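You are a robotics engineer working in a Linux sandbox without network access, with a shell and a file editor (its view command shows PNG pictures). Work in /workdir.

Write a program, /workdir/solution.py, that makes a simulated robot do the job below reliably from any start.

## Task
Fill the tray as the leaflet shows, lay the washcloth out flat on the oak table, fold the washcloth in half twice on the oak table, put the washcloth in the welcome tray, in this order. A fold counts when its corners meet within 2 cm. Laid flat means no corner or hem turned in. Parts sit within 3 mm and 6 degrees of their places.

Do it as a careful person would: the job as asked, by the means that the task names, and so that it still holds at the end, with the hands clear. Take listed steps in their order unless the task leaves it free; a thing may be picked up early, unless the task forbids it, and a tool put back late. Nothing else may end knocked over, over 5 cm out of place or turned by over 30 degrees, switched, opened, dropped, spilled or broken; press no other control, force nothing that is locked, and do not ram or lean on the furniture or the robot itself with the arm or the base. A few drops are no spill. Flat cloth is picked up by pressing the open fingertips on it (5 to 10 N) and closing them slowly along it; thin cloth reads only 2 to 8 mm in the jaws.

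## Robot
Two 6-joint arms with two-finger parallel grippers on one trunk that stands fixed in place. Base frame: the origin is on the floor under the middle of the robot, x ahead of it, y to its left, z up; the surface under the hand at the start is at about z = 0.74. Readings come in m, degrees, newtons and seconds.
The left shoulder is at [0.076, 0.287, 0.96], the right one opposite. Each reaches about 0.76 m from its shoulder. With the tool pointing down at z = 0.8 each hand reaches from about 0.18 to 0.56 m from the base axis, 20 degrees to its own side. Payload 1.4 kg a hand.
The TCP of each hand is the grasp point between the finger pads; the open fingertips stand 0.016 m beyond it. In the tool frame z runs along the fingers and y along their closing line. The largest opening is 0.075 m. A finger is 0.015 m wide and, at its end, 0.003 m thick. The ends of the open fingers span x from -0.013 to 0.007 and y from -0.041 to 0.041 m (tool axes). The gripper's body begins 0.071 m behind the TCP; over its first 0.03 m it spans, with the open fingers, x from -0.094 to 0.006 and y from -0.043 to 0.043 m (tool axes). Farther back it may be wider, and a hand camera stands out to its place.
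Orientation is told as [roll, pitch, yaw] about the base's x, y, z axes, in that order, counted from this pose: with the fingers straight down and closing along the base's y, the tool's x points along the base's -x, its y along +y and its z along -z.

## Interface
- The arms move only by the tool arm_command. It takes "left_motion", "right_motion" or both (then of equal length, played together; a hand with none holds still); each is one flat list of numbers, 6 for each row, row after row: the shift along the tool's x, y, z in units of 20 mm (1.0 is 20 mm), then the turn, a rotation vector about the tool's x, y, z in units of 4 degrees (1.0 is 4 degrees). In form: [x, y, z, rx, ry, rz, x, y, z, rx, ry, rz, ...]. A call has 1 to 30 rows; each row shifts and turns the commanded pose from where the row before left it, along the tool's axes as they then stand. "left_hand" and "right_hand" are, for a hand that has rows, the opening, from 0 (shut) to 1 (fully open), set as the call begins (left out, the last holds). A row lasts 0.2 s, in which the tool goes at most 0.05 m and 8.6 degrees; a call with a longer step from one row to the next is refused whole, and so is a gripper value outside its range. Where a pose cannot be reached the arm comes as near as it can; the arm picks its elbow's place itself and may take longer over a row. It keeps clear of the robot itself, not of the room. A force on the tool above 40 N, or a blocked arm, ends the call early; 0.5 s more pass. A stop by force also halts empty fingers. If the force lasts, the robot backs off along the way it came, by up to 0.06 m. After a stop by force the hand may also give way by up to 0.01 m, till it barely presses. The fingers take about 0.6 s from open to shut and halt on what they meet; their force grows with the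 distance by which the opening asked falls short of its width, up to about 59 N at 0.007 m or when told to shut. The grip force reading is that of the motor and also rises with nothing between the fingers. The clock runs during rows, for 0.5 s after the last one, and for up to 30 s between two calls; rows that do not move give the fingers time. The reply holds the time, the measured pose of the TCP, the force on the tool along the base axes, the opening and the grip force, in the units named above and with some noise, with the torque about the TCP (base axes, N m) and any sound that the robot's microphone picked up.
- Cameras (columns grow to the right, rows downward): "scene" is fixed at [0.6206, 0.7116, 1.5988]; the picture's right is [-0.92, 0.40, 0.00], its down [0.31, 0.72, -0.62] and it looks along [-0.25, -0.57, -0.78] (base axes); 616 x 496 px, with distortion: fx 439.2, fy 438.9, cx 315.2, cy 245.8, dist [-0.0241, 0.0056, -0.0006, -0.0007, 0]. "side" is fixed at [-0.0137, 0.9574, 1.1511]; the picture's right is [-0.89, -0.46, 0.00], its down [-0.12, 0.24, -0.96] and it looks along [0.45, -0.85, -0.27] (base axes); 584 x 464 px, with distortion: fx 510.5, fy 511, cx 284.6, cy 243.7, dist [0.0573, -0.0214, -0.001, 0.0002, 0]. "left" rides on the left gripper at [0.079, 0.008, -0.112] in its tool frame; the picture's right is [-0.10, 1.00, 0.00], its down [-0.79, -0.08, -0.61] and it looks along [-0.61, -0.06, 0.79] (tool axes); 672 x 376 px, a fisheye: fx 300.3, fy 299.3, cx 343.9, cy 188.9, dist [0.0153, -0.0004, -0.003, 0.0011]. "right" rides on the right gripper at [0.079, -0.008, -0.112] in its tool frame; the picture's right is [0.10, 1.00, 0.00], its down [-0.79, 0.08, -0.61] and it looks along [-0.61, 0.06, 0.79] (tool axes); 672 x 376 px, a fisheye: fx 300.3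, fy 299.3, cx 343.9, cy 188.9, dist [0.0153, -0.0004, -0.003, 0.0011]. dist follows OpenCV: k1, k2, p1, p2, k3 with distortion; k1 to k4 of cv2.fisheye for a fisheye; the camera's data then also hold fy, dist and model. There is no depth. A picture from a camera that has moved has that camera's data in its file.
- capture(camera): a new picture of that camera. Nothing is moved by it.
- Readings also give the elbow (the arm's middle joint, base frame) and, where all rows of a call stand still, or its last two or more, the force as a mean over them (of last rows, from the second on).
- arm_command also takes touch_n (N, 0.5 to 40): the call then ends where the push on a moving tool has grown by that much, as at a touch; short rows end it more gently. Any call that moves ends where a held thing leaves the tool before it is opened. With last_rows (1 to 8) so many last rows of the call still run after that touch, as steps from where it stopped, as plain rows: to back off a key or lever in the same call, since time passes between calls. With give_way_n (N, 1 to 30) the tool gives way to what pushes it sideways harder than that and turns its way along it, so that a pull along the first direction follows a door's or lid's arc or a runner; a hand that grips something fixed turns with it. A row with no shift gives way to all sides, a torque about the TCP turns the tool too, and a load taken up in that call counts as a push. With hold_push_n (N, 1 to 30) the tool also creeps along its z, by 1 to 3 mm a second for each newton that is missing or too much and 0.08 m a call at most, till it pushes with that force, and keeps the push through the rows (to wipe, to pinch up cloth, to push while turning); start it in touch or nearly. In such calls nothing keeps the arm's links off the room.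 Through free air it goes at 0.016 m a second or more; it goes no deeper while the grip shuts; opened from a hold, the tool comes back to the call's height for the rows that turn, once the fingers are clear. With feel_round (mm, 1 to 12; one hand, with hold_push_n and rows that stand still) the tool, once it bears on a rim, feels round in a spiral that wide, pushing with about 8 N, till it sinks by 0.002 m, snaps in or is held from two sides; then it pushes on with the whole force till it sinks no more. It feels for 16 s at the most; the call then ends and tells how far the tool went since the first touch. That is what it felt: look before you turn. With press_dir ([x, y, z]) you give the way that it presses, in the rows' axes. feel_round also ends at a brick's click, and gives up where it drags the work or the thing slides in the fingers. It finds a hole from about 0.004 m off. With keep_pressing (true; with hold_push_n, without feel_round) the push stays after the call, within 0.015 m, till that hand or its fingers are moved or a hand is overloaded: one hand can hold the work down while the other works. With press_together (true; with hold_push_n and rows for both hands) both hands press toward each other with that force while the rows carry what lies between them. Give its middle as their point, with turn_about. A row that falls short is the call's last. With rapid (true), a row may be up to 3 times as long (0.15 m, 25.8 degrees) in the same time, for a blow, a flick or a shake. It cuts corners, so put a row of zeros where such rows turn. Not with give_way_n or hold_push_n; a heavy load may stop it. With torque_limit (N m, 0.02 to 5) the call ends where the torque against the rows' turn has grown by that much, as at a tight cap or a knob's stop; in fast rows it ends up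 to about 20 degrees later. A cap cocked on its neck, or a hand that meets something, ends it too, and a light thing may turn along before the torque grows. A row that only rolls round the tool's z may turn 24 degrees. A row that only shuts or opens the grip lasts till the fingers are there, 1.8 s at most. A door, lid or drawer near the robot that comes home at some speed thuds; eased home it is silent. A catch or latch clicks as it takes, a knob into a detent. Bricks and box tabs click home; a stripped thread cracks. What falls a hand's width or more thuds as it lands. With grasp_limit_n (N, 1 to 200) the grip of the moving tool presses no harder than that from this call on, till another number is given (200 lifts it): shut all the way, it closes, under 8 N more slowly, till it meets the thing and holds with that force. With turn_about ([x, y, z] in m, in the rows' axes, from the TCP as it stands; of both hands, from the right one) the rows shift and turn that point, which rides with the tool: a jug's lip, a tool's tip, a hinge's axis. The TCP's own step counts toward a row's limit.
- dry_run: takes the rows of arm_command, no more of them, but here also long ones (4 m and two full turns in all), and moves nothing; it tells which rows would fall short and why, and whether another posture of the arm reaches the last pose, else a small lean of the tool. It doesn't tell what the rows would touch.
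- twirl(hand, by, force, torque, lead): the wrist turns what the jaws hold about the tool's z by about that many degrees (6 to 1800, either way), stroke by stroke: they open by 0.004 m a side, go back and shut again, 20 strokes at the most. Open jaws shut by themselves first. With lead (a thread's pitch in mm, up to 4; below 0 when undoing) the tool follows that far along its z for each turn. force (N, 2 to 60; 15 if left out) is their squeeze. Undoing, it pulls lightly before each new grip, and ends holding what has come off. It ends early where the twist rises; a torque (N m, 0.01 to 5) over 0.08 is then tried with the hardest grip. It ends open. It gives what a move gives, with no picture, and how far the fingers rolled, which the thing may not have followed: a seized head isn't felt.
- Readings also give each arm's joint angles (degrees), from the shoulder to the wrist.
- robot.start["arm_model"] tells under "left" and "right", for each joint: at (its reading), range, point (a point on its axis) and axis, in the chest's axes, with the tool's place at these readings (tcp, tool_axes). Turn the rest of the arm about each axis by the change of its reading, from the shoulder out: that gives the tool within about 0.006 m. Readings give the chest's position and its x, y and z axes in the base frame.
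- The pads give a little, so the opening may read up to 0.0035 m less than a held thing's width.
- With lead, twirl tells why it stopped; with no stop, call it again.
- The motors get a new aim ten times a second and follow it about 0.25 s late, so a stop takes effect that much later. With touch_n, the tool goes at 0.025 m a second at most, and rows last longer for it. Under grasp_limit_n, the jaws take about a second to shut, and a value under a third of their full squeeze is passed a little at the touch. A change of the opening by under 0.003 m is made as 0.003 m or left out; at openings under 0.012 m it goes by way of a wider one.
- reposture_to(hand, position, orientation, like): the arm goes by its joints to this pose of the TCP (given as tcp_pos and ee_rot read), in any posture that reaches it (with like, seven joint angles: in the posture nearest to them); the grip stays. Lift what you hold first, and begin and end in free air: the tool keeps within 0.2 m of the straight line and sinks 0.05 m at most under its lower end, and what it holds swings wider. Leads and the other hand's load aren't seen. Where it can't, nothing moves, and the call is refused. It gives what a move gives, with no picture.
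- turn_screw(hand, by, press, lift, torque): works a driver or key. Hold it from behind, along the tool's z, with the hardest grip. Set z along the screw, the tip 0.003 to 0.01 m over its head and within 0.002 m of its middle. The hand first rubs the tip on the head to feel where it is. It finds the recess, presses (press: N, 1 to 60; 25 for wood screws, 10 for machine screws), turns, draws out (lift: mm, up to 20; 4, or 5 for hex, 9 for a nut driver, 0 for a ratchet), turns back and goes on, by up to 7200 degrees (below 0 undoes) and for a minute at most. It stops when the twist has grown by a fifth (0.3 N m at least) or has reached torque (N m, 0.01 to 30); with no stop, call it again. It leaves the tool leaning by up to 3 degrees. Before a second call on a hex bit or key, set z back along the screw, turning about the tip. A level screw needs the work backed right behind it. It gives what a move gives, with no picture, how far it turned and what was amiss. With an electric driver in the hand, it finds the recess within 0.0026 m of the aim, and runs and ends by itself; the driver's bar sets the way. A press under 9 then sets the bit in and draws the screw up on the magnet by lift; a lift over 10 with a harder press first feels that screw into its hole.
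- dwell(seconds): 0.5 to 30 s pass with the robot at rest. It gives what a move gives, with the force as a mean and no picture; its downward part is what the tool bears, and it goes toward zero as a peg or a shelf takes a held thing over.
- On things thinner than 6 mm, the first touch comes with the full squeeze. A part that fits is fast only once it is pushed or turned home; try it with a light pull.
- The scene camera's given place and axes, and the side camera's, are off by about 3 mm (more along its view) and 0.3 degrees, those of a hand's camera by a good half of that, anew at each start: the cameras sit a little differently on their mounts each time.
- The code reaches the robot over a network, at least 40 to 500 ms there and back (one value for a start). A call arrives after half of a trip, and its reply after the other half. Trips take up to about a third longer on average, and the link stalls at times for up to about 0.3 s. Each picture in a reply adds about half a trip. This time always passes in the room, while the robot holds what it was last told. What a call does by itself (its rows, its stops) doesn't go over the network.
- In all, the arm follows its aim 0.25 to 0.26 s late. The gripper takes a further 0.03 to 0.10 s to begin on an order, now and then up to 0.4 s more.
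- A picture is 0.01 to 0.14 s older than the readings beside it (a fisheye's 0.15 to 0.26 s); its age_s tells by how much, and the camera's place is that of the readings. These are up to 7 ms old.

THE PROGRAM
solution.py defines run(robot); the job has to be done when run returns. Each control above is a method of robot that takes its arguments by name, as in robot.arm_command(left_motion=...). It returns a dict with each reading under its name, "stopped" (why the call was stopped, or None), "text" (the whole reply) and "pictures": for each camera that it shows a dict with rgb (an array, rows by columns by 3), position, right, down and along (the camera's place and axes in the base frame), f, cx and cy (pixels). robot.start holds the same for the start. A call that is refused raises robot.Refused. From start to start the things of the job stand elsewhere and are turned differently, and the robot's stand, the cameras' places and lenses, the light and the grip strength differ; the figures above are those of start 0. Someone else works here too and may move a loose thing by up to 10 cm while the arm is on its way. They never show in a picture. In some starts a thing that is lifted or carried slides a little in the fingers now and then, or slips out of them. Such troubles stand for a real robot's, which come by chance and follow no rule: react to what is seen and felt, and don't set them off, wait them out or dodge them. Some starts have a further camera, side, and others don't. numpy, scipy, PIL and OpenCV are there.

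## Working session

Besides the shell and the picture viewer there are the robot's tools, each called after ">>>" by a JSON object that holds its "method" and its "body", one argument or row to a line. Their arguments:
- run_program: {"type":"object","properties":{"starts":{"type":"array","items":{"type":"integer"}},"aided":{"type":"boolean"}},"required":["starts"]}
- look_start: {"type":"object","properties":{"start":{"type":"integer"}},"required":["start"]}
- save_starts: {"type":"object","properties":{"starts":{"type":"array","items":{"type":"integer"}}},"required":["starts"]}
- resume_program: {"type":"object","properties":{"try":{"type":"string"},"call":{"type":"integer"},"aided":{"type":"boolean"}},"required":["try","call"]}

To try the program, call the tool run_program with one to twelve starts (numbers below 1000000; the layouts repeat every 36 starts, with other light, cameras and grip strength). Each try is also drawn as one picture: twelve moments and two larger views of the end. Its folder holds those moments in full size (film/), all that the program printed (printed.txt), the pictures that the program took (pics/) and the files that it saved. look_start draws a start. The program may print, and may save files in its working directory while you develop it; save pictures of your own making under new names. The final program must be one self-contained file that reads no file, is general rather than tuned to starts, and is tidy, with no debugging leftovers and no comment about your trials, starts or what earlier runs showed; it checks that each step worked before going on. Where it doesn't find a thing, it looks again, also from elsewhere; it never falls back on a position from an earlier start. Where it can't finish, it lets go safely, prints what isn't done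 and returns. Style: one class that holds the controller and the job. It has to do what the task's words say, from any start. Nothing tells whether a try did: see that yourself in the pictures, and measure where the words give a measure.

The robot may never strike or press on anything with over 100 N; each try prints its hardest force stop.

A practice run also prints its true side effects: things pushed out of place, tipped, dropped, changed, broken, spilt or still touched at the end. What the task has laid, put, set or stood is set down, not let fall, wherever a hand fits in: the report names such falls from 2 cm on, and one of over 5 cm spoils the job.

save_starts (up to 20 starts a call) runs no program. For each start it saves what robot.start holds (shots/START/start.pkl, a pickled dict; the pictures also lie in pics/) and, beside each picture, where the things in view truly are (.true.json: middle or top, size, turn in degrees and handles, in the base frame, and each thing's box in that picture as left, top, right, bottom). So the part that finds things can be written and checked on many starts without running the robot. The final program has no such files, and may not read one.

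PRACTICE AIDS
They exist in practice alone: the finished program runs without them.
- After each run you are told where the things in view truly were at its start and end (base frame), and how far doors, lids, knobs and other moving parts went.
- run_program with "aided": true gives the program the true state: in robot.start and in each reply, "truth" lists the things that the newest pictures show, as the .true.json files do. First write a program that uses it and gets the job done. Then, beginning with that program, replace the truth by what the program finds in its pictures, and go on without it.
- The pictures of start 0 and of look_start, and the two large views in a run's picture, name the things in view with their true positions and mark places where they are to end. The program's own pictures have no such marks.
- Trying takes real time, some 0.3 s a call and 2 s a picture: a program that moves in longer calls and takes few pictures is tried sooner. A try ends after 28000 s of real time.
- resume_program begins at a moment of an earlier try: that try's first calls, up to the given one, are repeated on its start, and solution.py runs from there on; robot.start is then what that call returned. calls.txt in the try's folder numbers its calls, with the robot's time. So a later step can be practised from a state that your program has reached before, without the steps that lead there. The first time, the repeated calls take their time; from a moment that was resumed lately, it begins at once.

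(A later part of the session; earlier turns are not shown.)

```bash
cd /workdir/dev; cat src/d_plan.py src/i_job.py
```

```text
    # ------------------------------------------------------------------ keeping clear

    def body(self, hand, q, width):
        """Centres and radii of balls that cover the hand and the arm at these joint readings."""
        place, axes = self.true_pose(hand, q)
        shoulder, elbow, end, wrist = self.chain(hand, q)[2]
        finger = FINGER + [0, width / 2, 0]
        local = np.concatenate([finger, finger * [1, -1, 1], BALLS[:, :3]])
        points = place[..., None, :] + local @ np.swapaxes(axes, -1, -2)
        links = np.stack([elbow + share * (end - elbow) for share in (0, 0.25, 0.5, 0.75, 1)], -2)
        return np.concatenate([points, links], -2), np.r_[np.zeros(2 * len(finger)), BALLS[:, 3], np.full(5, 0.045)]

    def ground(self, points):
        """Distance from points to the table and the tray."""
        height = points[..., 2] - TABLE
        if self.tray is None:
            return height
        local = self.tray_local(points)
        solid = np.maximum((abs(local[..., :2]) - TRAY_HALF).max(-1), height - TRAY_TOP)
        bay = np.maximum((abs(local[..., :2] - (BAY[0], 0)) - BAY[1:]).max(-1), BAY_FLOOR - height)
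        return np.minimum(height, np.maximum(solid, -bay))

    def gap(self, points, skip=()):
        """Distance from points to the things that are known to stand on the table."""
        gaps = np.ones(points.shape[:-1])
        for name, thing in self.things.items():
            for x, y, radius, top in thing["posts"] * (name not in skip):
                gaps = np.minimum(gaps, np.maximum(np.hypot(points[..., 0] - x, points[..., 1] - y) - radius, points[..., 2] - top))
        return gaps

    def trunk(self, hand, q, points, other):
        """Distance from the points of an arm's body to the robot's plate and pole and to both upper arms, the other in this posture."""
        x, y, z = np.moveaxis(points, -1, 0)
        beyond = np.stack([x, abs(y), z], -1) - PLATE
        gaps = np.minimum(size(np.clip(beyond, 0, None)) + np.minimum(beyond.max(-1), 0), np.hypot(x, y) - 0.01)
        own = self.upper_arm(hand, q, points)
        own[..., -5:] = 1
        return np.minimum(np.minimum(gaps, own), self.upper_arm(OTHER[hand], other, points) - 0.035)

    def upper_arm(self, hand, q, points):
        """Distance from points to an arm's base and upper arm."""
        shoulder, elbow = (joint[..., None, :] for joint in self.chain(hand, q)[2][:2])
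        along = np.clip(((points - shoulder) * unit(elbow - shoulder)).sum(-1, keepdims=True), 0, self.arm[hand]["upper"])
        base = self.arm[hand]["base"]
        return np.minimum(size(points - shoulder - along * unit(elbow - shoulder)) - 0.035,
                          np.maximum(size(points[..., :2] - base[:2]) - 0.06, points[..., 2] - base[2] - 0.02))

    def room(self, hand, q, width=None, skip=(), low=False):
        """Free distance round an arm at these joint readings; below zero where it touches or cannot go.

        Unless low, it has to keep above everything that may stand on the table.
        """
        points, radii = self.body(hand, q, self.width(hand) if width is None else width)
        if low:
            ground = self.ground(points)
            gaps = np.where((radii == 0) & (ground > 0), 1, ground)
        else:
            gaps = points[..., 2] - TABLE - CLUTTER
        gaps = np.minimum(gaps, self.gap(points, skip))
        gaps = np.minimum(gaps, self.backdrop + 0.25 * (points[..., 2] - TABLE) - points[..., 0])
        other = OTHER[hand]
        posture = self.rest(other) if "arm" in skip else self.joints(other)
        room = (np.minimum(gaps, self.trunk(hand, q, points, posture) - GUARD) - radii).min(-1)
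        if "arm" not in skip:
            room = np.minimum(room, self.apart((points, radii), self.body(other, posture, self.width(other))) - 0.05)
        for shunned in self.shunned[hand]:
            room = np.where(abs(q - shunned)[..., :5].max(-1) < 0.1, -1, room)
        return np.minimum(room, (self.slack(hand, q) - 1.5) / 100)

    @staticmethod
    def apart(one, other):
        """Least distance between two bodies."""
        coarse = np.r_[1, 9, 16, 24, 30, 32, 36, 38:49]
        spans = size(one[0][..., coarse, None, :] - other[0][..., None, coarse, :])
        return (spans - one[1][coarse, None] - other[1][coarse]).min((-1, -2))

    def route(self, hand, goal, step=0.04, below=0.0, skip=()):
        """A free joint track to a posture, arching over what is in the way; None if there is none."""
        start = self.solve(hand, *self.aim[hand])
        share = np.linspace(0, 1, 41)[:, None]
        arch = np.sin(np.pi * share) ** 0.7
        for rise, fold, swing in itertools.product((0, 0.12, 0.25, 0.4, 0.6), (0, -0.3, 0.3), (0, -0.4)):
            track = start + share * (goal - start) + arch * [swing, -rise, fold, 0, 0, 0]
            room = self.room(hand, track, skip=skip)
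            place, axes = self.true_pose(hand, track)
            if below:
                room = np.minimum(room, place[:, 2] - below - TABLE - CLUTTER + 0.01)
            if room[-1] > -0.005 and room.min() >= min(0.02, room[0] - 0.002, room[-1] - 0.002):
                rows = np.r_[0, np.cumsum(self.strides(place, axes, step, min(7.5, 250 * step)) + 1e-6)]
                return self.resample(np.linspace(0, rows[-1], int(rows[-1]) + 2)[1:], rows, track)
        return None

    def travel(self, hand, goal, grip=None, **options):
        """Take an arm to a posture through free air; the other one makes way unless it is at work."""
        track = self.route(hand, goal, **options)
        if track is None and OTHER[hand] not in self.busy:
            self.park(OTHER[hand])
            track = self.route(hand, goal, **options)
        if track is None:
            raise RuntimeError(f"no free way for the {hand} arm")
        if self.play({hand: track}, None if grip is None else {hand: grip}):
            raise RuntimeError(f"the {hand} arm was stopped on its way")

    def rest(self, hand):
        """The posture in which an arm is out of the way."""
        side = self.arm[hand]["side"]
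        return self.solve(hand, np.array([0.25, -0.5 * side, 1.02]), facing(-45 * side, -10))

    def park(self, hand):
        """Take an arm out of the way; the other one goes first if it bars the way and is free."""
        if np.allclose(self.joints(hand), self.rest(hand), atol=0.1):
            return
        for arm in [hand] + [OTHER[hand], hand] * (OTHER[hand] not in self.busy):
            track = self.route(arm, self.rest(arm))
            if track is not None and not self.play({arm: track}) and arm == hand:
                return
        raise RuntimeError(f"the {hand} arm cannot get out of the way")

    # ------------------------------------------------------------------ choosing where to look from

    def vantage(self, hand, points, distance, slant, unlike, differ, count=2500):
        """A posture whose camera shows the points from about this far and this many degrees off the vertical.

        unlike holds earlier views to differ from, by a chord of directions. Returns its cost, the posture and the share of the points shown.
        """
        points = np.asarray(points, float).reshape(-1, 3)
        middle, dice = points.mean(0), self.dice
        offset, facing_axes = self.mount[hand]
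        lens = dict(self.robot.start["pictures"][hand], place=np.zeros(3), axes=np.eye(3))
        free = cv2.erode(np.pad(self.free_pixels(hand, JAW).astype(np.uint8), 1), np.ones((25, 25), np.uint8))[1:-1, 1:-1]
        pixels = dice.permutation(np.argwhere(free[::4, ::4]))[:count, ::-1] * 4.0
        out = heading(middle - self.arm[hand]["base"])
        tilt = facing(out, dice.uniform(-60, 25, count), dice.uniform(-35, 35, count))
        axes = tilt @ turn(dice.uniform(-2, 2, count)[:, None] * UP)
        sight = ((axes @ facing_axes) @ self.rays(lens, pixels)[..., None])[..., 0]
        far = dice.uniform(0.85, 1.5, count)
        q = self.joints_for(hand, middle - sight * (distance * far)[:, None] - axes @ offset, axes)
        cost = abs(np.degrees(np.arccos(-sight[:, 2])) - slant) / 40 + abs(np.log(far)) * 1.5
        cost += abs(q - self.joints(hand)).max(1) * 0.1
        for view in unlike:
            cost += np.clip(1 - size(sight - unit(middle - view["place"])) / differ, 0, 1) * differ / 0.6
            if view["camera"] == hand:
                cost += 0.5 * np.clip(1 - abs(q[:, 5] - view["q"][5]), 0, 1)
        usable = self.slack(hand, q) > 4
        if not usable.any():
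            return np.inf, None, 0.0
        q, cost = q[usable], cost[usable]
        place, axes = self.camera_pose(hand, *self.true_pose(hand, q))
        shown = self.sample(free, self.project(dict(lens, place=place[:, None], axes=axes), points)).mean(1)
        cost += 4 * (1 - shown)
        order = np.argsort(cost)[:300]
        line = middle + unit(place[order] - middle)[:, None] * np.arange(0.04, 0.2, 0.015)[:, None]
        blocked = self.gap(line)
        if OTHER[hand] in self.busy:
            balls, radii = self.body(OTHER[hand], self.joints(OTHER[hand]), self.width(OTHER[hand]))
            blocked = np.minimum(blocked, (size(line[..., None, :] - balls) - radii).min(-1))
        cost[order] += 1.5 * ramp(blocked.min(1), 0.015, 0)
        order = order[self.room(hand, q[order], JAW, skip=["arm"] * (OTHER[hand] not in self.busy)) > 0.02]
        order = order[np.argsort(cost[order])]
        return (cost[order[0]], q[order[0]], shown[order[0]]) if len(order) else (np.inf, None, 0.0)

    def observe(self, hands, points, distance, slant=0.0, unlike=(), differ=0.6):
        """Take the better placed of these hands to where its camera shows the points, and look; None if neither can."""
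        for _ in range(3):
            options = {hand: self.vantage(hand, points, distance, slant, unlike, differ) for hand in hands if hand not in self.busy}
            hand = min(options, key=lambda hand: options[hand][0] + 0.2 * (hand != self.last_moved))
            _, q, shown = options[hand]
            if shown < 0.3:
                break
            if OTHER[hand] not in self.busy:
                self.park(OTHER[hand])
            try:
                self.travel(hand, q, JAW)
                return self.look(hand)
            except RuntimeError:
                self.shunned[hand].append(q)
        return None

    @staticmethod
    def patch(middle, half, z=TABLE):
        """Points that span a level square or rectangle."""
        return spot(middle, z) + np.array(list(itertools.product((-1, 0, 1), (-1, 0, 1), [0]))) * spot(np.ones(2) * half, 0)

    def find_tray(self):
        """Rough pose of the tray, from the first pictures or else from a look round."""
        views = [self.view_of(name, picture) for name, picture in self.robot.start["pictures"].items() if name != "side"]
        views.sort(key=lambda view: view["camera"] != "scene")
        for view in views:
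            self.tray = self.spot_tray(view)
            if self.tray is not None:
                return
        for hand, y in (("right", -0.25), ("left", 0.1), ("right", -0.45)):
            view = self.observe([hand], self.patch((0.45, y), 0.2), 0.45, 15)
            self.tray = view and self.spot_tray(view)
            if self.tray is not None:
                return
        raise RuntimeError("the tray is not to be seen")

    def get_bearings(self):
        """Look at the tray from many postures of each arm, to learn where it is and how the arms err."""
        self.find_tray()
        self.backdrop = self.tray[0] + 0.34
        views = []
        for hand in ("right", "left"):
            fitted = []
            for attempt in range(12):
                outline = self.tray_points([[x, y, TRAY_TOP] for x in (-0.14, 0, 0.14) for y in (-0.1, 0, 0.1)])
                view = self.observe([hand], outline, (0.3, 0.22)[attempt % 2], (20, 35, 10)[attempt % 3], fitted)
                if view is None:
                    continue
                if not self.sightings:
                    rough = self.spot_tray(view)
                    self.tray = self.tray if rough is None else rough
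                if self.learn_from(view, 3 if fitted else 7) is not None:
                    self.calibrate()
                    fitted.append(view)
                if len(fitted) == 6:
                    break
            else:
                raise RuntimeError(f"the {hand} camera cannot make out the tray")
            views += fitted
        return [self.view_of(view["camera"], view) for view in views]

    # ------------------------------------------------------------------ the job

    def see_block(self):
        """The flower block as it now stands; None if it is nowhere to be seen."""
        if "block" in self.things:
            view = self.observe(HANDS, self.patch(self.middle("block"), 0.05), 0.25, 20)
            if view and self.track(view, "block"):
                return self.things["block"]
        with contextlib.suppress(RuntimeError):
            self.search("block")
        return self.things.get("block")

    def move_block(self, places, axes):
        """See to it that the flower block stands on one of these spots, turned as given."""
        for _ in range(self.patience // 2 if len(places) else 0):
            block = self.see_block()
            if block is None:
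                break
            turned = min((block["axes"] @ turn(k * np.pi / 2 * UP) for k in range(4)), key=lambda option: size(twist(option @ axes.T)))
            self.note("block", block["place"], turned)
            self.say("block", (block["place"] - places[size(places - block["place"]).argmin()]) * 1000, np.degrees(twist(turned @ axes.T)[2]))
            if size(places - block["place"]).min() < 0.025 and size(twist(turned @ axes.T)) < np.radians(15):
                return
            plan = self.plan("block", [(place, axes, 0) for place in places])
            if plan is None:
                break
            with self.attempt(self.recover):
                if self.take(plan):
                    self.set_down(plan)
        raise RuntimeError("the flower block is not where it should be")

    def set_block_aside(self):
        """Take the flower block to a free spot by the tray, having noted where it belongs."""
        self.home = self.home or self.things["block"]
        spots = self.tray_points([[0.21, 0.04, 0], [0.21, -0.04, 0], [0.1, -0.165, 0], [0, -0.165, 0], [-0.1, -0.165, 0]])
        self.move_block(spots[self.gap(spots, ["block"]) > 0.045], self.home["axes"])

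    def unblock(self, name):
        """Set the flower block aside, once only, if it stands close by a part; False if it does not."""
        if self.home or not self.see_block() or size((self.middle("block") - self.middle(name))[:2]) > 0.09:
            return False
        self.set_block_aside()
        return True

    def clear_site(self):
        """Note where the flower block stands, and set it aside if the cloth needs its place."""
        block = self.see_block()
        self.home = self.home or block
        if block and block["place"][0] - self.site[0] < CLOTH / 2 + 0.033 and abs(block["place"][1] - self.site[1]) < CLOTH / 2 + 0.06:
            self.set_block_aside()

    def tidy_up(self):
        """Put the flower block back, see that the tray is still filled, and take the hands away."""
        try:
            if self.home:
                self.move_block(self.home["place"][None], self.home["axes"])
        finally:
            self.check_tray()
            for hand in HANDS:
                self.park(hand)

    def work(self):
        """Do the steps in their order; after one that fails, let go and tell what is left."""
        steps = [("filling the tray", self.fill_tray), ("making room for the washcloth", self.clear_site),
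                 ("flattening and folding the washcloth", self.fold_twice), ("putting it in the tray", self.stow), ("tidying up", self.tidy_up)]
        for k, (_, step) in enumerate(steps):
            try:
                step()
            except RuntimeError as trouble:
                with contextlib.suppress(RuntimeError):
                    self.recover() if self.load or k < 2 else self.abandon_cloth()
                print(f"Stopped, as {trouble}. Not done:", ", ".join(name for name, _ in steps[k:]))
                return
        print("The tray is filled and holds the folded washcloth.")


def run(robot):
    Housekeeper(robot).work()
```

```bash
cd /workdir/dev; cat src/h_cloth.py
```

```text
    # ------------------------------------------------------------------ seeing the cloth

    def footprint(self, views, middle, half, height=0.004):
        """The cloth's outline near a spot, counterclockwise in even steps, and where the pictures cut it off; None if it is not there."""
        grid = self.level_grid(np.subtract(middle[:2], half), np.add(middle[:2], half), TABLE + height, STEP)
        votes, seen = np.zeros((2,) + grid.shape[:2])
        for view in views:
            pixels = self.project(view, grid)
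            weight = self.clear(view, pixels) * unit(view["place"] - grid)[..., 2] ** 16
            votes += weight * self.sample(self.likeness(view, "cloth"), pixels)
            seen += weight
        mask = ndimage.gaussian_filter(votes / (seen + 1e-12), 0.6) > 0.5
        contours = cv2.findContours(np.uint8(ndimage.binary_closing(mask, iterations=2) | mask), cv2.RETR_EXTERNAL, cv2.CHAIN_APPROX_NONE)[0]
        contour = max(contours, key=cv2.contourArea, default=None)
        if contour is None or cv2.contourArea(contour) * STEP ** 2 < 0.001:
            return None, None
        j, i = contour[:, 0].T
        points = np.c_[ndimage.gaussian_filter1d(grid[i, j], 1, axis=0, mode="wrap"), ~ndimage.binary_erosion(seen > 1e-9, iterations=2)[i, j]]
        points = points if enclosed(points) > 0 else points[::-1]
        run = np.cumsum(size((points - np.roll(points, 1, 0))[:, :2]))
        points = self.resample(np.arange(0, run[-1], STEP), run, points, period=run[-1])
        return points[:, :3], points[:, 3] > 0

    def see_cloth(self, about, height=0.004):
        """The whole outline of the cloth, from as many pictures as it takes, beginning with these points."""
        views, places = [], [self.patch(self.site + [x, y, 0], 0.17) for x, y in ((0, 0), (0, 0.22), (0, -0.25), (0.2, 0))]
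        for _ in range(8):
            views.append(self.observe(HANDS, about, 0.34, 0, views, 0.2))
            views = [view for view in views if view is not None]
            outline, cut = self.footprint(views, self.site, 0.55, height)
            if outline is not None and not cut.any():
                self.cloth_views = views
                return outline
            if outline is not None:
                about = np.r_[self.patch(outline[cut][cut.sum() // 2], 0.06), outline[cut][::10]]
            elif places:
                about = places.pop(0)
        raise RuntimeError("the washcloth is not to be seen")

    @staticmethod
    def tips(outline, cut=None):
        """The corners of an outline: index, point, angle and inward heading."""
        count = round(0.022 / STEP)
        before, after = (heading((np.roll(outline, shift, 0) - outline).T) for shift in (count, -count))
        angle = (before - after) % 360
        sharpest = (angle == ndimage.minimum_filter1d(angle, count + 1, mode="wrap")) & (angle < 140)
        if cut is not None:
            sharpest &= ~ndimage.maximum_filter1d(cut, count + 1, mode="wrap")
        return [dict(index=k, point=outline[k], angle=angle[k], inward=after[k] + angle[k] / 2) for k in np.flatnonzero(sharpest)]

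    @staticmethod
    def between(outline, one, two):
        """The stretch of an outline from one corner to another."""
        return np.roll(outline, -one["index"], 0)[:(two["index"] - one["index"]) % len(outline) + 1]

    def hems(self, outline):
        """Pairs of corners, with how unlike the ends of one whole hem they look."""
        pairs = []
        for one, two in itertools.permutations(self.tips(outline), 2):
            arc = self.between(outline, one, two)
            if size(arc[-1] - arc[0]) > 0.1:
                courses = np.unwrap(heading((arc[10:] - arc[:-10]).T), period=360)
                dents = np.clip(-np.diff(courses[::8]), 0, None).sum()
                blunt = sum(max(tip["angle"] - 95, 0) / 20 + max(70 - tip["angle"], 0) / 60 for tip in (one, two))
                doubled = sum(size((tip["point"] - point)[:2]) < 0.05 for tip in (one, two) for point in self.doubled)
                pairs.append((abs(len(arc) * STEP - CLOTH) / 0.04 + dents / 50 + np.ptp(courses) / 100 + blunt + 1.5 * doubled, one, two))
        return sorted(pairs, key=lambda pair: pair[0])

    def square(self, outline):
        """The corners of a cloth that lies open, from the near left one on counterclockwise, and how far it is from flat."""
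        tips = [tip for tip in self.tips(outline) if tip["angle"] < 115]
        if len(tips) != 4:
            return None, np.inf
        faults = [(1 - enclosed(outline) / CLOTH ** 2) * CLOTH]
        for one, two in zip(tips, tips[1:] + tips[:1]):
            arc = self.between(outline, one, two)
            faults += [CLOTH - size(arc[-1] - arc[0]), 1.3 * abs((arc - arc[0]) @ np.cross(UP, unit(arc[-1] - arc[0]))).max()]
        corners = np.array([tip["point"] - 0.002 * toward(tip["inward"]) for tip in tips])
        return np.roll(corners, -(corners[:, 0] - corners[:, 1]).argmin(), 0), max(faults)

    def tip_again(self, view, known):
        """The point at which to pinch a corner, from a closer picture; the corner may stand up from the table."""
        tips = []
        for height in (0.006, 0.022, 0.04):
            outline, cut = self.footprint([view], known["point"], 0.09, height)
            tips += [(size((tip["point"] - known["point"])[:2]) + abs(wrap(tip["inward"] - known["inward"])) / 3000 + height / 3, tip)
                     for tip in ([] if outline is None else self.tips(outline, cut))]
        _, tip = min(tips + [(0.06, known)], key=lambda pair: pair[0])
        point = tip["point"] + 0.022 * toward(tip["inward"])
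        if tip is known and self.sample(self.likeness(view, "cloth"), self.project(view, point[None]))[0] < 0.5:
            raise RuntimeError("the washcloth's corner is not where it was")
        self.say("tip again", tip is not known, (tip["point"] - known["point"]) * 1000)
        return point

    def box(self, outline):
        """Middle, forward and leftward directions and half sizes of the rectangle round an outline."""
        middle, _, angle = cv2.minAreaRect(np.float32(outline[:, :2]))
        ahead = toward(wrap(angle, 90))
        left = np.cross(UP, ahead)
        return spot(middle, TABLE), ahead, left, np.ptp(outline @ ahead) / 2, np.ptp(outline @ left) / 2

    def hem(self, view, point, out, reach=0.035):
        """How far beyond a point the cloth ends in a level direction; None if a picture does not show it."""
        offsets = np.arange(-reach, reach, 0.001)
        lines = point + offsets[:, None, None] * out + np.linspace(-0.008, 0.008, 5)[:, None] * np.cross(UP, out)
        pixels = self.project(view, lines)
        like, free = self.sample(self.likeness(view, "cloth"), pixels) > 0.5, self.clear(view, pixels)
        ends = ndimage.binary_erosion(free, np.ones((5, 1)))[:-1] & like[:-1] & ~like[1:]
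        found = [offsets[np.flatnonzero(column)[-1]] + 0.0005 for column in ends.T if column.any()]
        return np.median(found) if len(found) > 2 else None

    def corner(self, view, guess, one, two, reach=0.035):
        """Where a picture shows the corner whose hems face these two ways; None if it does not."""
        for _ in range(2):
            for out, other in ((one, two), (two, one)):
                beyond = self.hem(view, guess - 0.025 * other, out, reach)
                if beyond is None:
                    return None
                guess = guess + beyond * out
        return guess

    def find_site(self, views):
        """Choose where the cloth is to be spread: beside the tray, just inside the table's near edge."""
        grid = self.level_grid((0.13, self.tray[1] - 0.2), (self.tray[0] - 0.12, self.tray[1] + 0.45), TABLE, STEP)
        rises, seen = np.zeros((2, len(grid) - 2))
        for view in views:
            pixels = self.project(view, grid)
            free = self.clear(view, pixels)
            bright, free = self.sample(self.tints(view), pixels)[..., 2], free[2:] & free[:-2]
            rises += (np.clip(bright[2:] - bright[:-2], -0.3, 0.3) * free).sum(1)
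            seen += free.sum(1)
        self.edge = grid[(rises / (seen + 100)).argmax() + 1, 0, 0]
        self.site = np.array([max(self.edge + 0.034, 0.235) + CLOTH / 2, max(self.tray[1] + 0.29, 0.03), TABLE])

    # ------------------------------------------------------------------ handling the cloth

    def pinches(self, hand, point, across, opening, skews=(0,)):
        """Ways to pinch at a spot with the jaws closing about along a heading, the best first."""
        side, skew, pitch = (np.ravel(axis) for axis in np.meshgrid((90, -90), skews, np.arange(-45, 41, 5)))
        out = heading(point - self.arm[hand]["base"])
        yaws = out + wrap(across + side + skew - out)
        tools = facing(yaws, pitch)
        places = spot(point, self.floor(point) + 0.004) - TIP * tools[..., 2]
        costs = np.max([self.strain(hand, places, tools, np.full(len(yaws), width), ()) for width in (opening, opening / 2, 0)], 0)
        costs += abs(skew) / 30 + abs(pitch + 5) / 30
        return [dict(hand=hand, point=point, yaw=yaws[k], tool=tools[k], cost=costs[k]) for k in np.argsort(costs)
                if np.isfinite(costs[k]) and point[0] - abs(tools[k, 0, 1]) * opening / 2 > self.edge - 0.002]

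    def pair(self, options, opening):
        """The easiest two of these pinches, one for each hand, in which the hands keep apart; None if there are none."""
        best, bodies = {}, []
        for hand in HANDS:
            best[hand] = sorted(options[hand], key=lambda option: option["cost"])[:25]
            if not best[hand]:
                return None
            points, tools = (np.array([option[key] for option in best[hand]]) for key in ("point", "tool"))
            places = points - TIP * tools[..., 2]
            bodies.append(self.body(hand, np.stack([self.joints_for(hand, places + far * self.retreat(tools), tools) for far in (0, 0.1)], 1), opening))
        gaps = self.apart((bodies[0][0][:, None], bodies[0][1]), bodies[1]).min(-1)
        costs = np.where(gaps > 0.065, np.add.outer(*([option["cost"] for option in best[hand]] for hand in HANDS)), np.inf)
        choice = np.unravel_index(costs.argmin(), costs.shape)
        return {hand: best[hand][k] for hand, k in zip(HANDS, choice)} if np.isfinite(costs.min()) else None

    def by_tips(self, hand, point, tool, ease=True):
        """The tool pose that brings the fingertips to a point."""
        tool = self.eased(hand, point - TIP * tool[:, 2], tool) if ease else tool
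        return point - TIP * tool[:, 2], tool

    @staticmethod
    def fingertips(pose):
        return pose[0] + TIP * pose[1][:, 2]

    def clearance(self, poses, width):
        """Distance between the two arms at tool poses."""
        return self.apart(*(self.body(hand, self.joints_for(hand, *poses[hand]), width) for hand in HANDS))

    def abreast(self, points, tools):
        """Tool poses that bring both hands' fingertips to points, leaning apart as far as the hands need."""
        hinge = np.cross(UP, unit(points["left"] - points["right"]))
        for lean in np.radians(range(0, 60, 8)):
            poses = {hand: self.by_tips(hand, points[hand], turn(-self.arm[hand]["side"] * lean * hinge) @ tools[hand]) for hand in HANDS}
            if self.clearance(poses, 0.02) > 0.065:
                break
        return poses

    def hover(self, grips, opening):
        """Bring hands over the spots of their pinches, and look."""
        for hand in HANDS:
            if hand not in grips:
                self.park(hand)
        for aside in np.arange(0, 0.07, 0.015):
            poses = {hand: self.clear_pose(hand, grip["point"] - TIP * grip["tool"][:, 2] - [0, aside * self.arm[hand]["side"], 0],
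                                           grip["tool"], self.retreat(grip["tool"])) for hand, grip in grips.items()}
            if len(poses) < 2 or self.clearance(poses, JAW) > 0.06:
                break
        for k, (hand, pose) in enumerate(poses.items()):
            with self.at_work(list(poses)[:k]):
                self.travel(hand, self.joints_for(hand, *pose), opening)
        return {hand: self.look(hand) for hand in grips}

    def haul(self, paths, step=0.025, **options):
        """Straight moves with cloth in the jaws."""
        why = self.glide(paths, step, stray=0.06, **options)
        if why or min(self.width(hand) for hand in paths) < 0.001:
            raise RuntimeError(f"the washcloth is no longer held as it was: {why}")

    def press(self, grips, height, force):
        """Press the fingertips on the cloth; returns the tool poses at which they meet it."""
        poses = {hand: self.by_tips(hand, spot(grip["point"], self.floor(grip["point"]) + height), grip["tool"], False) for hand, grip in grips.items()}
        if self.glide({hand: [(place + 0.04 * self.retreat(tool), tool), (place + 0.012 * UP, tool)] for hand, (place, tool) in poses.items()},
                      0.02, stray=0.03):
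            raise RuntimeError("the hands cannot get down to the washcloth")
        tracks = {}
        for hand, pose in poses.items():
            q, lag = self.joints_for(hand, *pose), self.solve(hand, *self.aim[hand]) - self.joints(hand)
            tracks[hand] = self.within_range(hand, q + 0.8 * lag + np.outer((0, 0.5, 1, 1), self.bearing(hand, q, -force * UP) - q))
        self.play(tracks)
        for _ in range(2):
            lacking = {hand: force - self.now[hand + "_ft_force"][2] for hand in grips}
            if max(lacking.values()) > force / 2:
                self.say("press more", lacking)
                self.play({hand: self.within_range(hand, np.array([self.bearing(hand, self.solve(hand, *self.aim[hand]), -lack * UP)] * 2))
                           for hand, lack in lacking.items() if lack > force / 2})
        return poses

    def pinch(self, grips, height=0.002, least=0.001):
        """Press the open fingertips on the cloth, shut them on at least this thickness and lift a little; returns where they pressed."""
        poses = self.press(grips, height, 7.5)
        spots = {hand: self.fingertips(self.pose(hand)) for hand in grips}
        self.hold_still(list(grips), 2, 0.0, grasp_limit_n=200)
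        self.play({hand: self.joints_for(hand, place + np.outer((0, 0.008, 0.016, 0.016), UP), np.array([tool] * 4))
                   for hand, (place, tool) in poses.items()})
        self.say("pinched", [round(self.width(hand) * 1000, 1) for hand in grips])
        if min(self.width(hand) for hand in grips) < least:
            raise RuntimeError("the fingers have not caught enough of the washcloth")
        return spots

    def let_go(self, hands, opening, sweep=np.zeros(3)):
        """Open the jaws, draw them off the cloth and take the hands up; notes where they leave a corner that is doubled."""
        self.doubled = [self.pose(hand)[0] for hand in hands if self.width(hand) > 0.0062]
        self.hold_still(hands, 1, opening)
< truncated lines 243-352 >
...t, ranks):
        """Draw the cloth along the table by a part of its outline that ranks first."""
        for k in np.argsort(ranks)[:120:10]:
            point = outline[k] + 0.03 * unit(outline.mean(0) - outline[k])
            if self.drag(point, heading(shift), [spot(point + share * shift, self.floor(point + share * shift) + rise)
                                                 for share, rise in ((0, 0.03), (0.3, 0.025), (0.7, 0.02), (1, 0.012))]):
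                return

    def uncover(self, name):
        """Draw the cloth off a part that was last seen at its edge, or aside if a part is nowhere to be seen."""
        if self.clues or name in self.things and self.tray_local(self.middle(name))[1] < TRAY_HALF[1]:
            return
        outline = self.see_cloth(self.patch(self.site, 0.17))
        if name in self.things:
            gaps = size(outline[:, None, :2] - np.array(self.things[name]["posts"])[:, :2]).min(1)
            self.say("uncover", name, gaps.min())
            if gaps.min() < 0.012:
                self.nudge(outline, 0.07 * unit(spot(outline.mean(0) - self.middle(name), 0)), abs(gaps - 0.035))
        else:
            shift = spot(self.site + [0, 0.06 * np.sign(self.site[1] - outline[:, 1].mean()), 0] - outline.mean(0), 0)
            self.say("uncover", name, shift)
            self.nudge(outline, shift, -outline @ shift)

    def tumble(self, outline):
        """Lift the cloth by its rightmost corner, so that it hangs open, and lay it down with its lowest corner on the right."""
        for tip in sorted(self.tips(outline), key=lambda tip: tip["point"][1] + self.dice.uniform(0, 0.05)):
            point = tip["point"] + 0.022 * toward(tip["inward"])
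            top = self.site + [0, -0.09, 0.42]
            stations = [spot(point + share * (top - point), TABLE + height) for share, height in ((0, 0.06), (0.4, 0.2), (0.8, 0.34), (1, 0.42))]
            stations += [self.site + [0, y, height] for y, height in ((-0.02, 0.3), (0.08, 0.16), (0.16, 0.05), (0.18, 0.012))]
            self.say("tumble", point)
            if self.drag(point, tip["inward"] + 90, stations, 0.002):
                return

    def flatten(self):
        """Lay the cloth out flat at its site; returns its corners."""
        last, before, strokes = "spread", float(self.folded), []
        for attempt in range(2 * self.patience):
            outline = self.see_cloth(self.patch(self.site, 0.17))
            (corners, fault), share = self.square(outline), enclosed(outline) / CLOTH ** 2
            self.report("seen", outline, fault)
            placed = fault < 0.06 and abs(heading(corners[3] - corners[0])) < 15 and self.near_grips(corners)
            if placed and fault < 0.012 + 0.001 * min(attempt, 8):
                return corners
            with self.attempt(self.abandon_cloth):
                if placed and strokes:
                    self.say("smooth", self.smooth(corners, strokes.pop(0)))
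                    continue
                hems = [(cost + self.dice.uniform(0, 0.15 * attempt), one, two) for cost, one, two in self.hems(outline)]
                plans = [(cost, self.plan_spread(one, two)) for cost, one, two in hems[:6]]
                _, plan = min(((cost + 0.4 * share * plan["cost"], plan) for cost, plan in plans if plan), key=lambda pair: pair[0], default=(0, None))
                self.say("hems", " ".join(f"{c:.1f}/{p['cost'] if p else 99:.1f}" for c, p in plans))
                shift = self.site + [0.02, 0, 0] - spot((outline.min(0) + outline.max(0)) / 2, TABLE)
                stuck = share < min(before + 0.05, 0.7) if last == "spread" else last == "tumble" and self.doubled
                before = share
                if last != "nudge" and not stuck and size(shift) > 0.03 and hems and not plans[0][1]:
                    last = "nudge"
                    self.say("nudge", shift)
                    self.nudge(outline, shift, -outline @ shift)
                elif plan and not stuck:
                    last, strokes = "spread", [(0, 1), (3, 2)]
                    self.say("spread", plan["way"], *[np.r_[g["tip"]["point"][:2] * 1000, g["yaw"], g["end"]].round() for g in plan["grips"].values()])
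                    self.spread(**plan)
                else:
                    last = "tumble"
                    self.tumble(outline)
        raise RuntimeError("the washcloth does not lie flat")

    # ------------------------------------------------------------------ folding and stowing the cloth

    def near_grips(self, corners):
        """The pinches with which both hands take the near hem of the open cloth by its ends; None if they cannot."""
        left, options = unit(corners[0] - corners[1]), {}
        back = np.cross(UP, left)
        for hand, corner in zip(HANDS, corners):
            side = self.arm[hand]["side"]
            options[hand] = [grip for grip in self.pinches(hand, corner - 0.014 * back + 0.018 * side * left, heading(back), 0.033, (0, -15, 15))
                             if abs(grip["yaw"] - heading(left) + 90 - 90 * side) < 20]
        return self.pair(options, 0.033)

    def fold_over(self, corners):
        """Fold the flat cloth's near hem onto its far one, with a hand at each corner.

        The top layer is laid a little to the left, since it takes the inner way round the second fold.
        """
        ahead, left = unit(corners[2:].sum(0) - corners[:2].sum(0)), unit(corners[0] - corners[1])
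        near, far, out = dict(zip(HANDS, corners[:2])), dict(zip(HANDS, corners[:1:-1])), dict(zip(HANDS, (left, -left)))
        grips = self.near_grips(corners)
        for hand, view in self.hover(grips, 0.033).items():
            found = self.corner(view, near[hand], np.cross(UP, left), out[hand], 0.02)
            if found is None:
                raise RuntimeError("the washcloth's corner is not where it was")
            grips[hand]["point"] = grips[hand]["point"] + found - near[hand]
        self.pinch(grips, least=0.003)
        self.folded = True
        self.report("pinched")
        starts = {hand: grip["point"] for hand, grip in grips.items()}
        pull = np.clip(starts["left"][0] / 2 + starts["right"][0] / 2 - 0.24, 0, None) * ahead
        far = {hand: far[hand] - pull for hand in HANDS}
        flaps = {hand: 0.032 * ahead + 0.018 * out[hand] for hand in HANDS}
        ends, lags = {hand: far[hand] - flaps[hand] for hand in HANDS}, dict.fromkeys(HANDS, 0)

        def carry(stations, step):
            path = [self.abreast(
                {hand: spot(starts[hand] - pull + share * (ends[hand] - starts[hand] + pull), TABLE + height) + lags[hand] for hand in HANDS},
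                {hand: turn(np.radians(roll) * left) @ facing(grips[hand]["yaw"], -5) for hand in HANDS}) for share, height, roll in stations]
            self.haul({hand: [station[hand] for station in path] for hand in HANDS}, step)

        carry(((0, 0.025, 0), (0.1, 0.05, 0), (0.3, 0.08, 7), (0.5, 0.088, 14), (0.7, 0.075, 25)), 0.02)
        for hand in HANDS:
            found = self.corner(self.look(hand), far[hand] - 0.01 * ahead, ahead, out[hand])
            self.spy.log[-1].update(found=found)
            if found is not None:
                far[hand], ends[hand] = found, found - flaps[hand]
        spare = size(ends["left"] - ends["right"]) - size(starts["left"] - starts["right"]) - 0.008
        ends = {hand: ends[hand] - spare / 2 * out[hand] + 0.006 * left for hand in HANDS}
        carry(((0.84, 0.05, 35), (0.93, 0.03, 35)), 0.015)
        pulling = (self.lag("left") - self.lag("right")) @ left / 2
        for hand in HANDS:
            view, point = self.look(hand), spot(far[hand] - 0.008 * out[hand], TABLE + 0.004)
            beyond = self.hem(view, point, ahead, 0.025), self.hem(view, point - CLOTH / 2 * ahead - 0.012 * out[hand] + 0.005 * UP, -ahead)
            self.say("bottom layer", hand, [b and round(b * 1000) for b in beyond])
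            if None not in beyond:
                ends[hand] = ends[hand] + np.clip(sum(beyond) / 2, -0.008, 0.008) * ahead
            lags[hand] = self.lag(hand) - pulling * out[hand]
        self.report("short")
        carry(((0.98, 0.026, 35), (1, 0.02, 35)), 0.01)
        self.report("over")
        self.let_go(HANDS, 0.05, 0.02 * ahead + 0.02 * UP)

    def fold_across(self, outline):
        """Fold the right end of the once folded cloth onto its left end, moving in line with the first fold.

        The outer finger is set just off the end, so that it scoops up both layers.
        """
        middle, ahead, left, _, length = self.box(outline)
        along = (outline - middle) @ left
        near = [outline[(abs(along - side * (length - 0.035)) < 0.02) & ((outline - middle) @ ahead < 0)].mean(0) for side in (1, -1)]
        left = unit(near[0] - near[1])
        hand, ahead = "left", np.cross(left, UP)
        line = spot(middle + ((near[0] - middle) @ ahead + 0.104) * ahead, TABLE + 0.004)
        grip = next((grip for grip in self.pinches(hand, line - (length - 0.019) * left, heading(left), 0.042) if abs(grip["yaw"]) < 90), None)
        if not grip:
            raise RuntimeError("the washcloth's end is out of reach")
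        beyond = self.hem(self.hover({hand: grip}, 0.042)[hand], line - length * left, -left, 0.02)
        if beyond is None:
            raise RuntimeError("the washcloth's end is not where it was")
        grip["point"] = grip["point"] - beyond * left
        start = self.pinch({hand: grip}, 0.003, 0.0046)[hand]
        self.report("pinched")
        hem = line + ((start - line) @ ahead - 0.002) * ahead + (length - 0.008) * left

        def carry(stations, step, lag=0):
            self.haul({hand: [self.by_tips(hand, spot(start + share * (hem - 0.032 * left - start), TABLE + height) + lag,
                                           turn(-np.radians(roll) * ahead) @ grip["tool"]) for share, height, roll in stations]}, step)

        carry(((0.1, 0.045, 0), (0.3, 0.085, 9), (0.5, 0.1, 18), (0.7, 0.085, 32), (0.84, 0.062, 45), (0.93, 0.036, 45)), 0.018)
        beyond = self.hem(self.look(hand), hem + 0.005 * ahead, left, 0.03)
        self.say("left hem", beyond, self.lag(hand) * 1000)
        hem = hem + (beyond or 0) * left
        carry(((0.99, 0.033, 45), (1, 0.025, 45)), 0.01, self.lag(hand))
        self.report("over")
        self.let_go([hand], 0.035, 0.02 * left + 0.02 * UP)

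    def layers(self, outline, leeway):
        """How many times a cloth with this outline is neatly folded: 2, 1, or else 0; corners that miss each other make it larger."""
        middle, ahead, left, _, length = self.box(outline)
        depth = max(np.ptp(outline[side * (outline - middle) @ left > length - 0.045] @ ahead) for side in (1, -1))
        if depth < 0.138 or enclosed(outline) < 1.7 * depth * length:
            return 0
        if 0.14 < 2 * length and max(depth, 2 * length) < 0.158 + leeway:
            return 2
        return int(0.285 < 2 * length < 0.318 + leeway and depth < 0.153 + leeway)

    def fold_twice(self):
        """Lay the cloth out flat and fold it twice, beginning anew where a fold goes wrong."""
        done = tries = 0
        for attempt in range(2 * self.patience):
            corners = None if done else self.flatten()
            with self.attempt(self.abandon_cloth):
                self.fold_across(outline) if done else self.fold_over(corners)
            outline = self.see_cloth(self.patch((0.45, self.site[1] + 0.07 * done), (0.1, 0.17 - 0.07 * done)), 0.008 + 0.004 * done)
            count = self.layers(outline, 0.0005 * max(attempt - 5, 0))
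            self.report(f"fold{done + 1}", outline, np.array(self.box(outline)[3:]) * 2000, count)
            if count == 2 and done:
                return
            tries = tries + 1 if done else 0
            done = int(count == 1 and tries < 3)
        raise RuntimeError("the washcloth is not folded")

    def draw_in(self, outline):
        """Take the folded cloth by its closed fold and draw it over the rim into the tray's bay.

        The hand leans back over the cloth on the way, which keeps the layers from sliding on each other.
        """
        middle, ahead, left, _, length = self.box(outline)
        point, frame = middle - (length - 0.04) * left + 0.012 * UP, turn([0, 0, self.tray[2]])
        bay = self.tray_points([BAY[0], 0, BAY_FLOOR])
        x, y, _ = (point - bay) @ frame
        stations = [(point + 0.012 * UP - 0.01 * left, 0, 10)] * int(y > 0.15) + [(bay + frame @ [share * x, run, rise], -swing * x, 40) for share, run, rise, swing in (
            (0.4, 0.24, 0.045, 180), (0.05, 0.19, 0.065, 100), (0, 0.13, 0.065, 20), (0, 0.05, 0.055, 0), (0, 0.01, 0.035, 0),
            (0, -0.02, 0.015, 0)) if run < max(y - 0.02, -0.01)]

        def poses(grip):
            square = turn(np.radians(-heading(ahead)) * UP) @ grip["tool"]
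            return [(station, frame @ turn(np.radians(yaw) * UP) @ turn([-np.radians(roll), 0, 0]) @ square) for station, yaw, roll in stations]

        grips = [grip for hand in HANDS for grip in self.pinches(hand, point, heading(left), 0.064, (0, -15, 15)) if abs(grip["yaw"]) < 90]
        for grip in grips:
            station, tool = poses(grip)[-1]
            grip["cost"] += 6 * size(twist(self.by_tips(grip["hand"], station, tool)[1] @ tool.T)) + 8 * size((bay - self.arm[grip["hand"]]["base"])[:2])
        if not grips:
            raise RuntimeError("the washcloth's fold is out of reach")
        grip = min(grips, key=lambda grip: grip["cost"])
        hand = grip["hand"]
        beyond = self.hem(self.hover({hand: grip}, 0.064)[hand], point - 0.04 * left, -left, 0.02)
        if beyond is None:
            raise RuntimeError("the washcloth's fold is not where it was")
        grip["point"] = point - beyond * left
        self.pinch({hand: grip}, 0.006, 0.008)
        self.report("pinched", None, hand, np.degrees(np.arcsin(grip["tool"][2, 0])), x, y)
        self.haul({hand: [self.by_tips(hand, *pose) for pose in poses(grip)]}, 0.015)
        self.report("in", None, np.degrees(twist(self.pose(hand)[1] @ poses(grip)[-1][1].T)).round())
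        self.let_go([hand], 0.06)

    def stow(self):
        """Put the folded cloth into the tray's bay."""
        about = self.patch((0.45, self.site[1] + 0.07), 0.1)
        for attempt in range(self.patience):
            self.refind_tray()
            outline = self.see_cloth(about, 0.018 if attempt else 0.012)
            beyond = (abs(self.tray_local(outline)[:, :2] - (BAY[0], 0)) - BAY[1:]).max()
            self.report("stowed" if attempt else "before", outline, np.array(self.box(outline)[3:]) * 2000, beyond, heading(self.box(outline)[1]))
            if beyond < 0.004 * attempt:
                return
            with self.attempt(self.abandon_cloth):
                self.draw_in(outline)
                about = self.patch(self.tray_points([BAY[0], 0, 0]), 0.11)
        raise RuntimeError("the washcloth is not in the tray")
```

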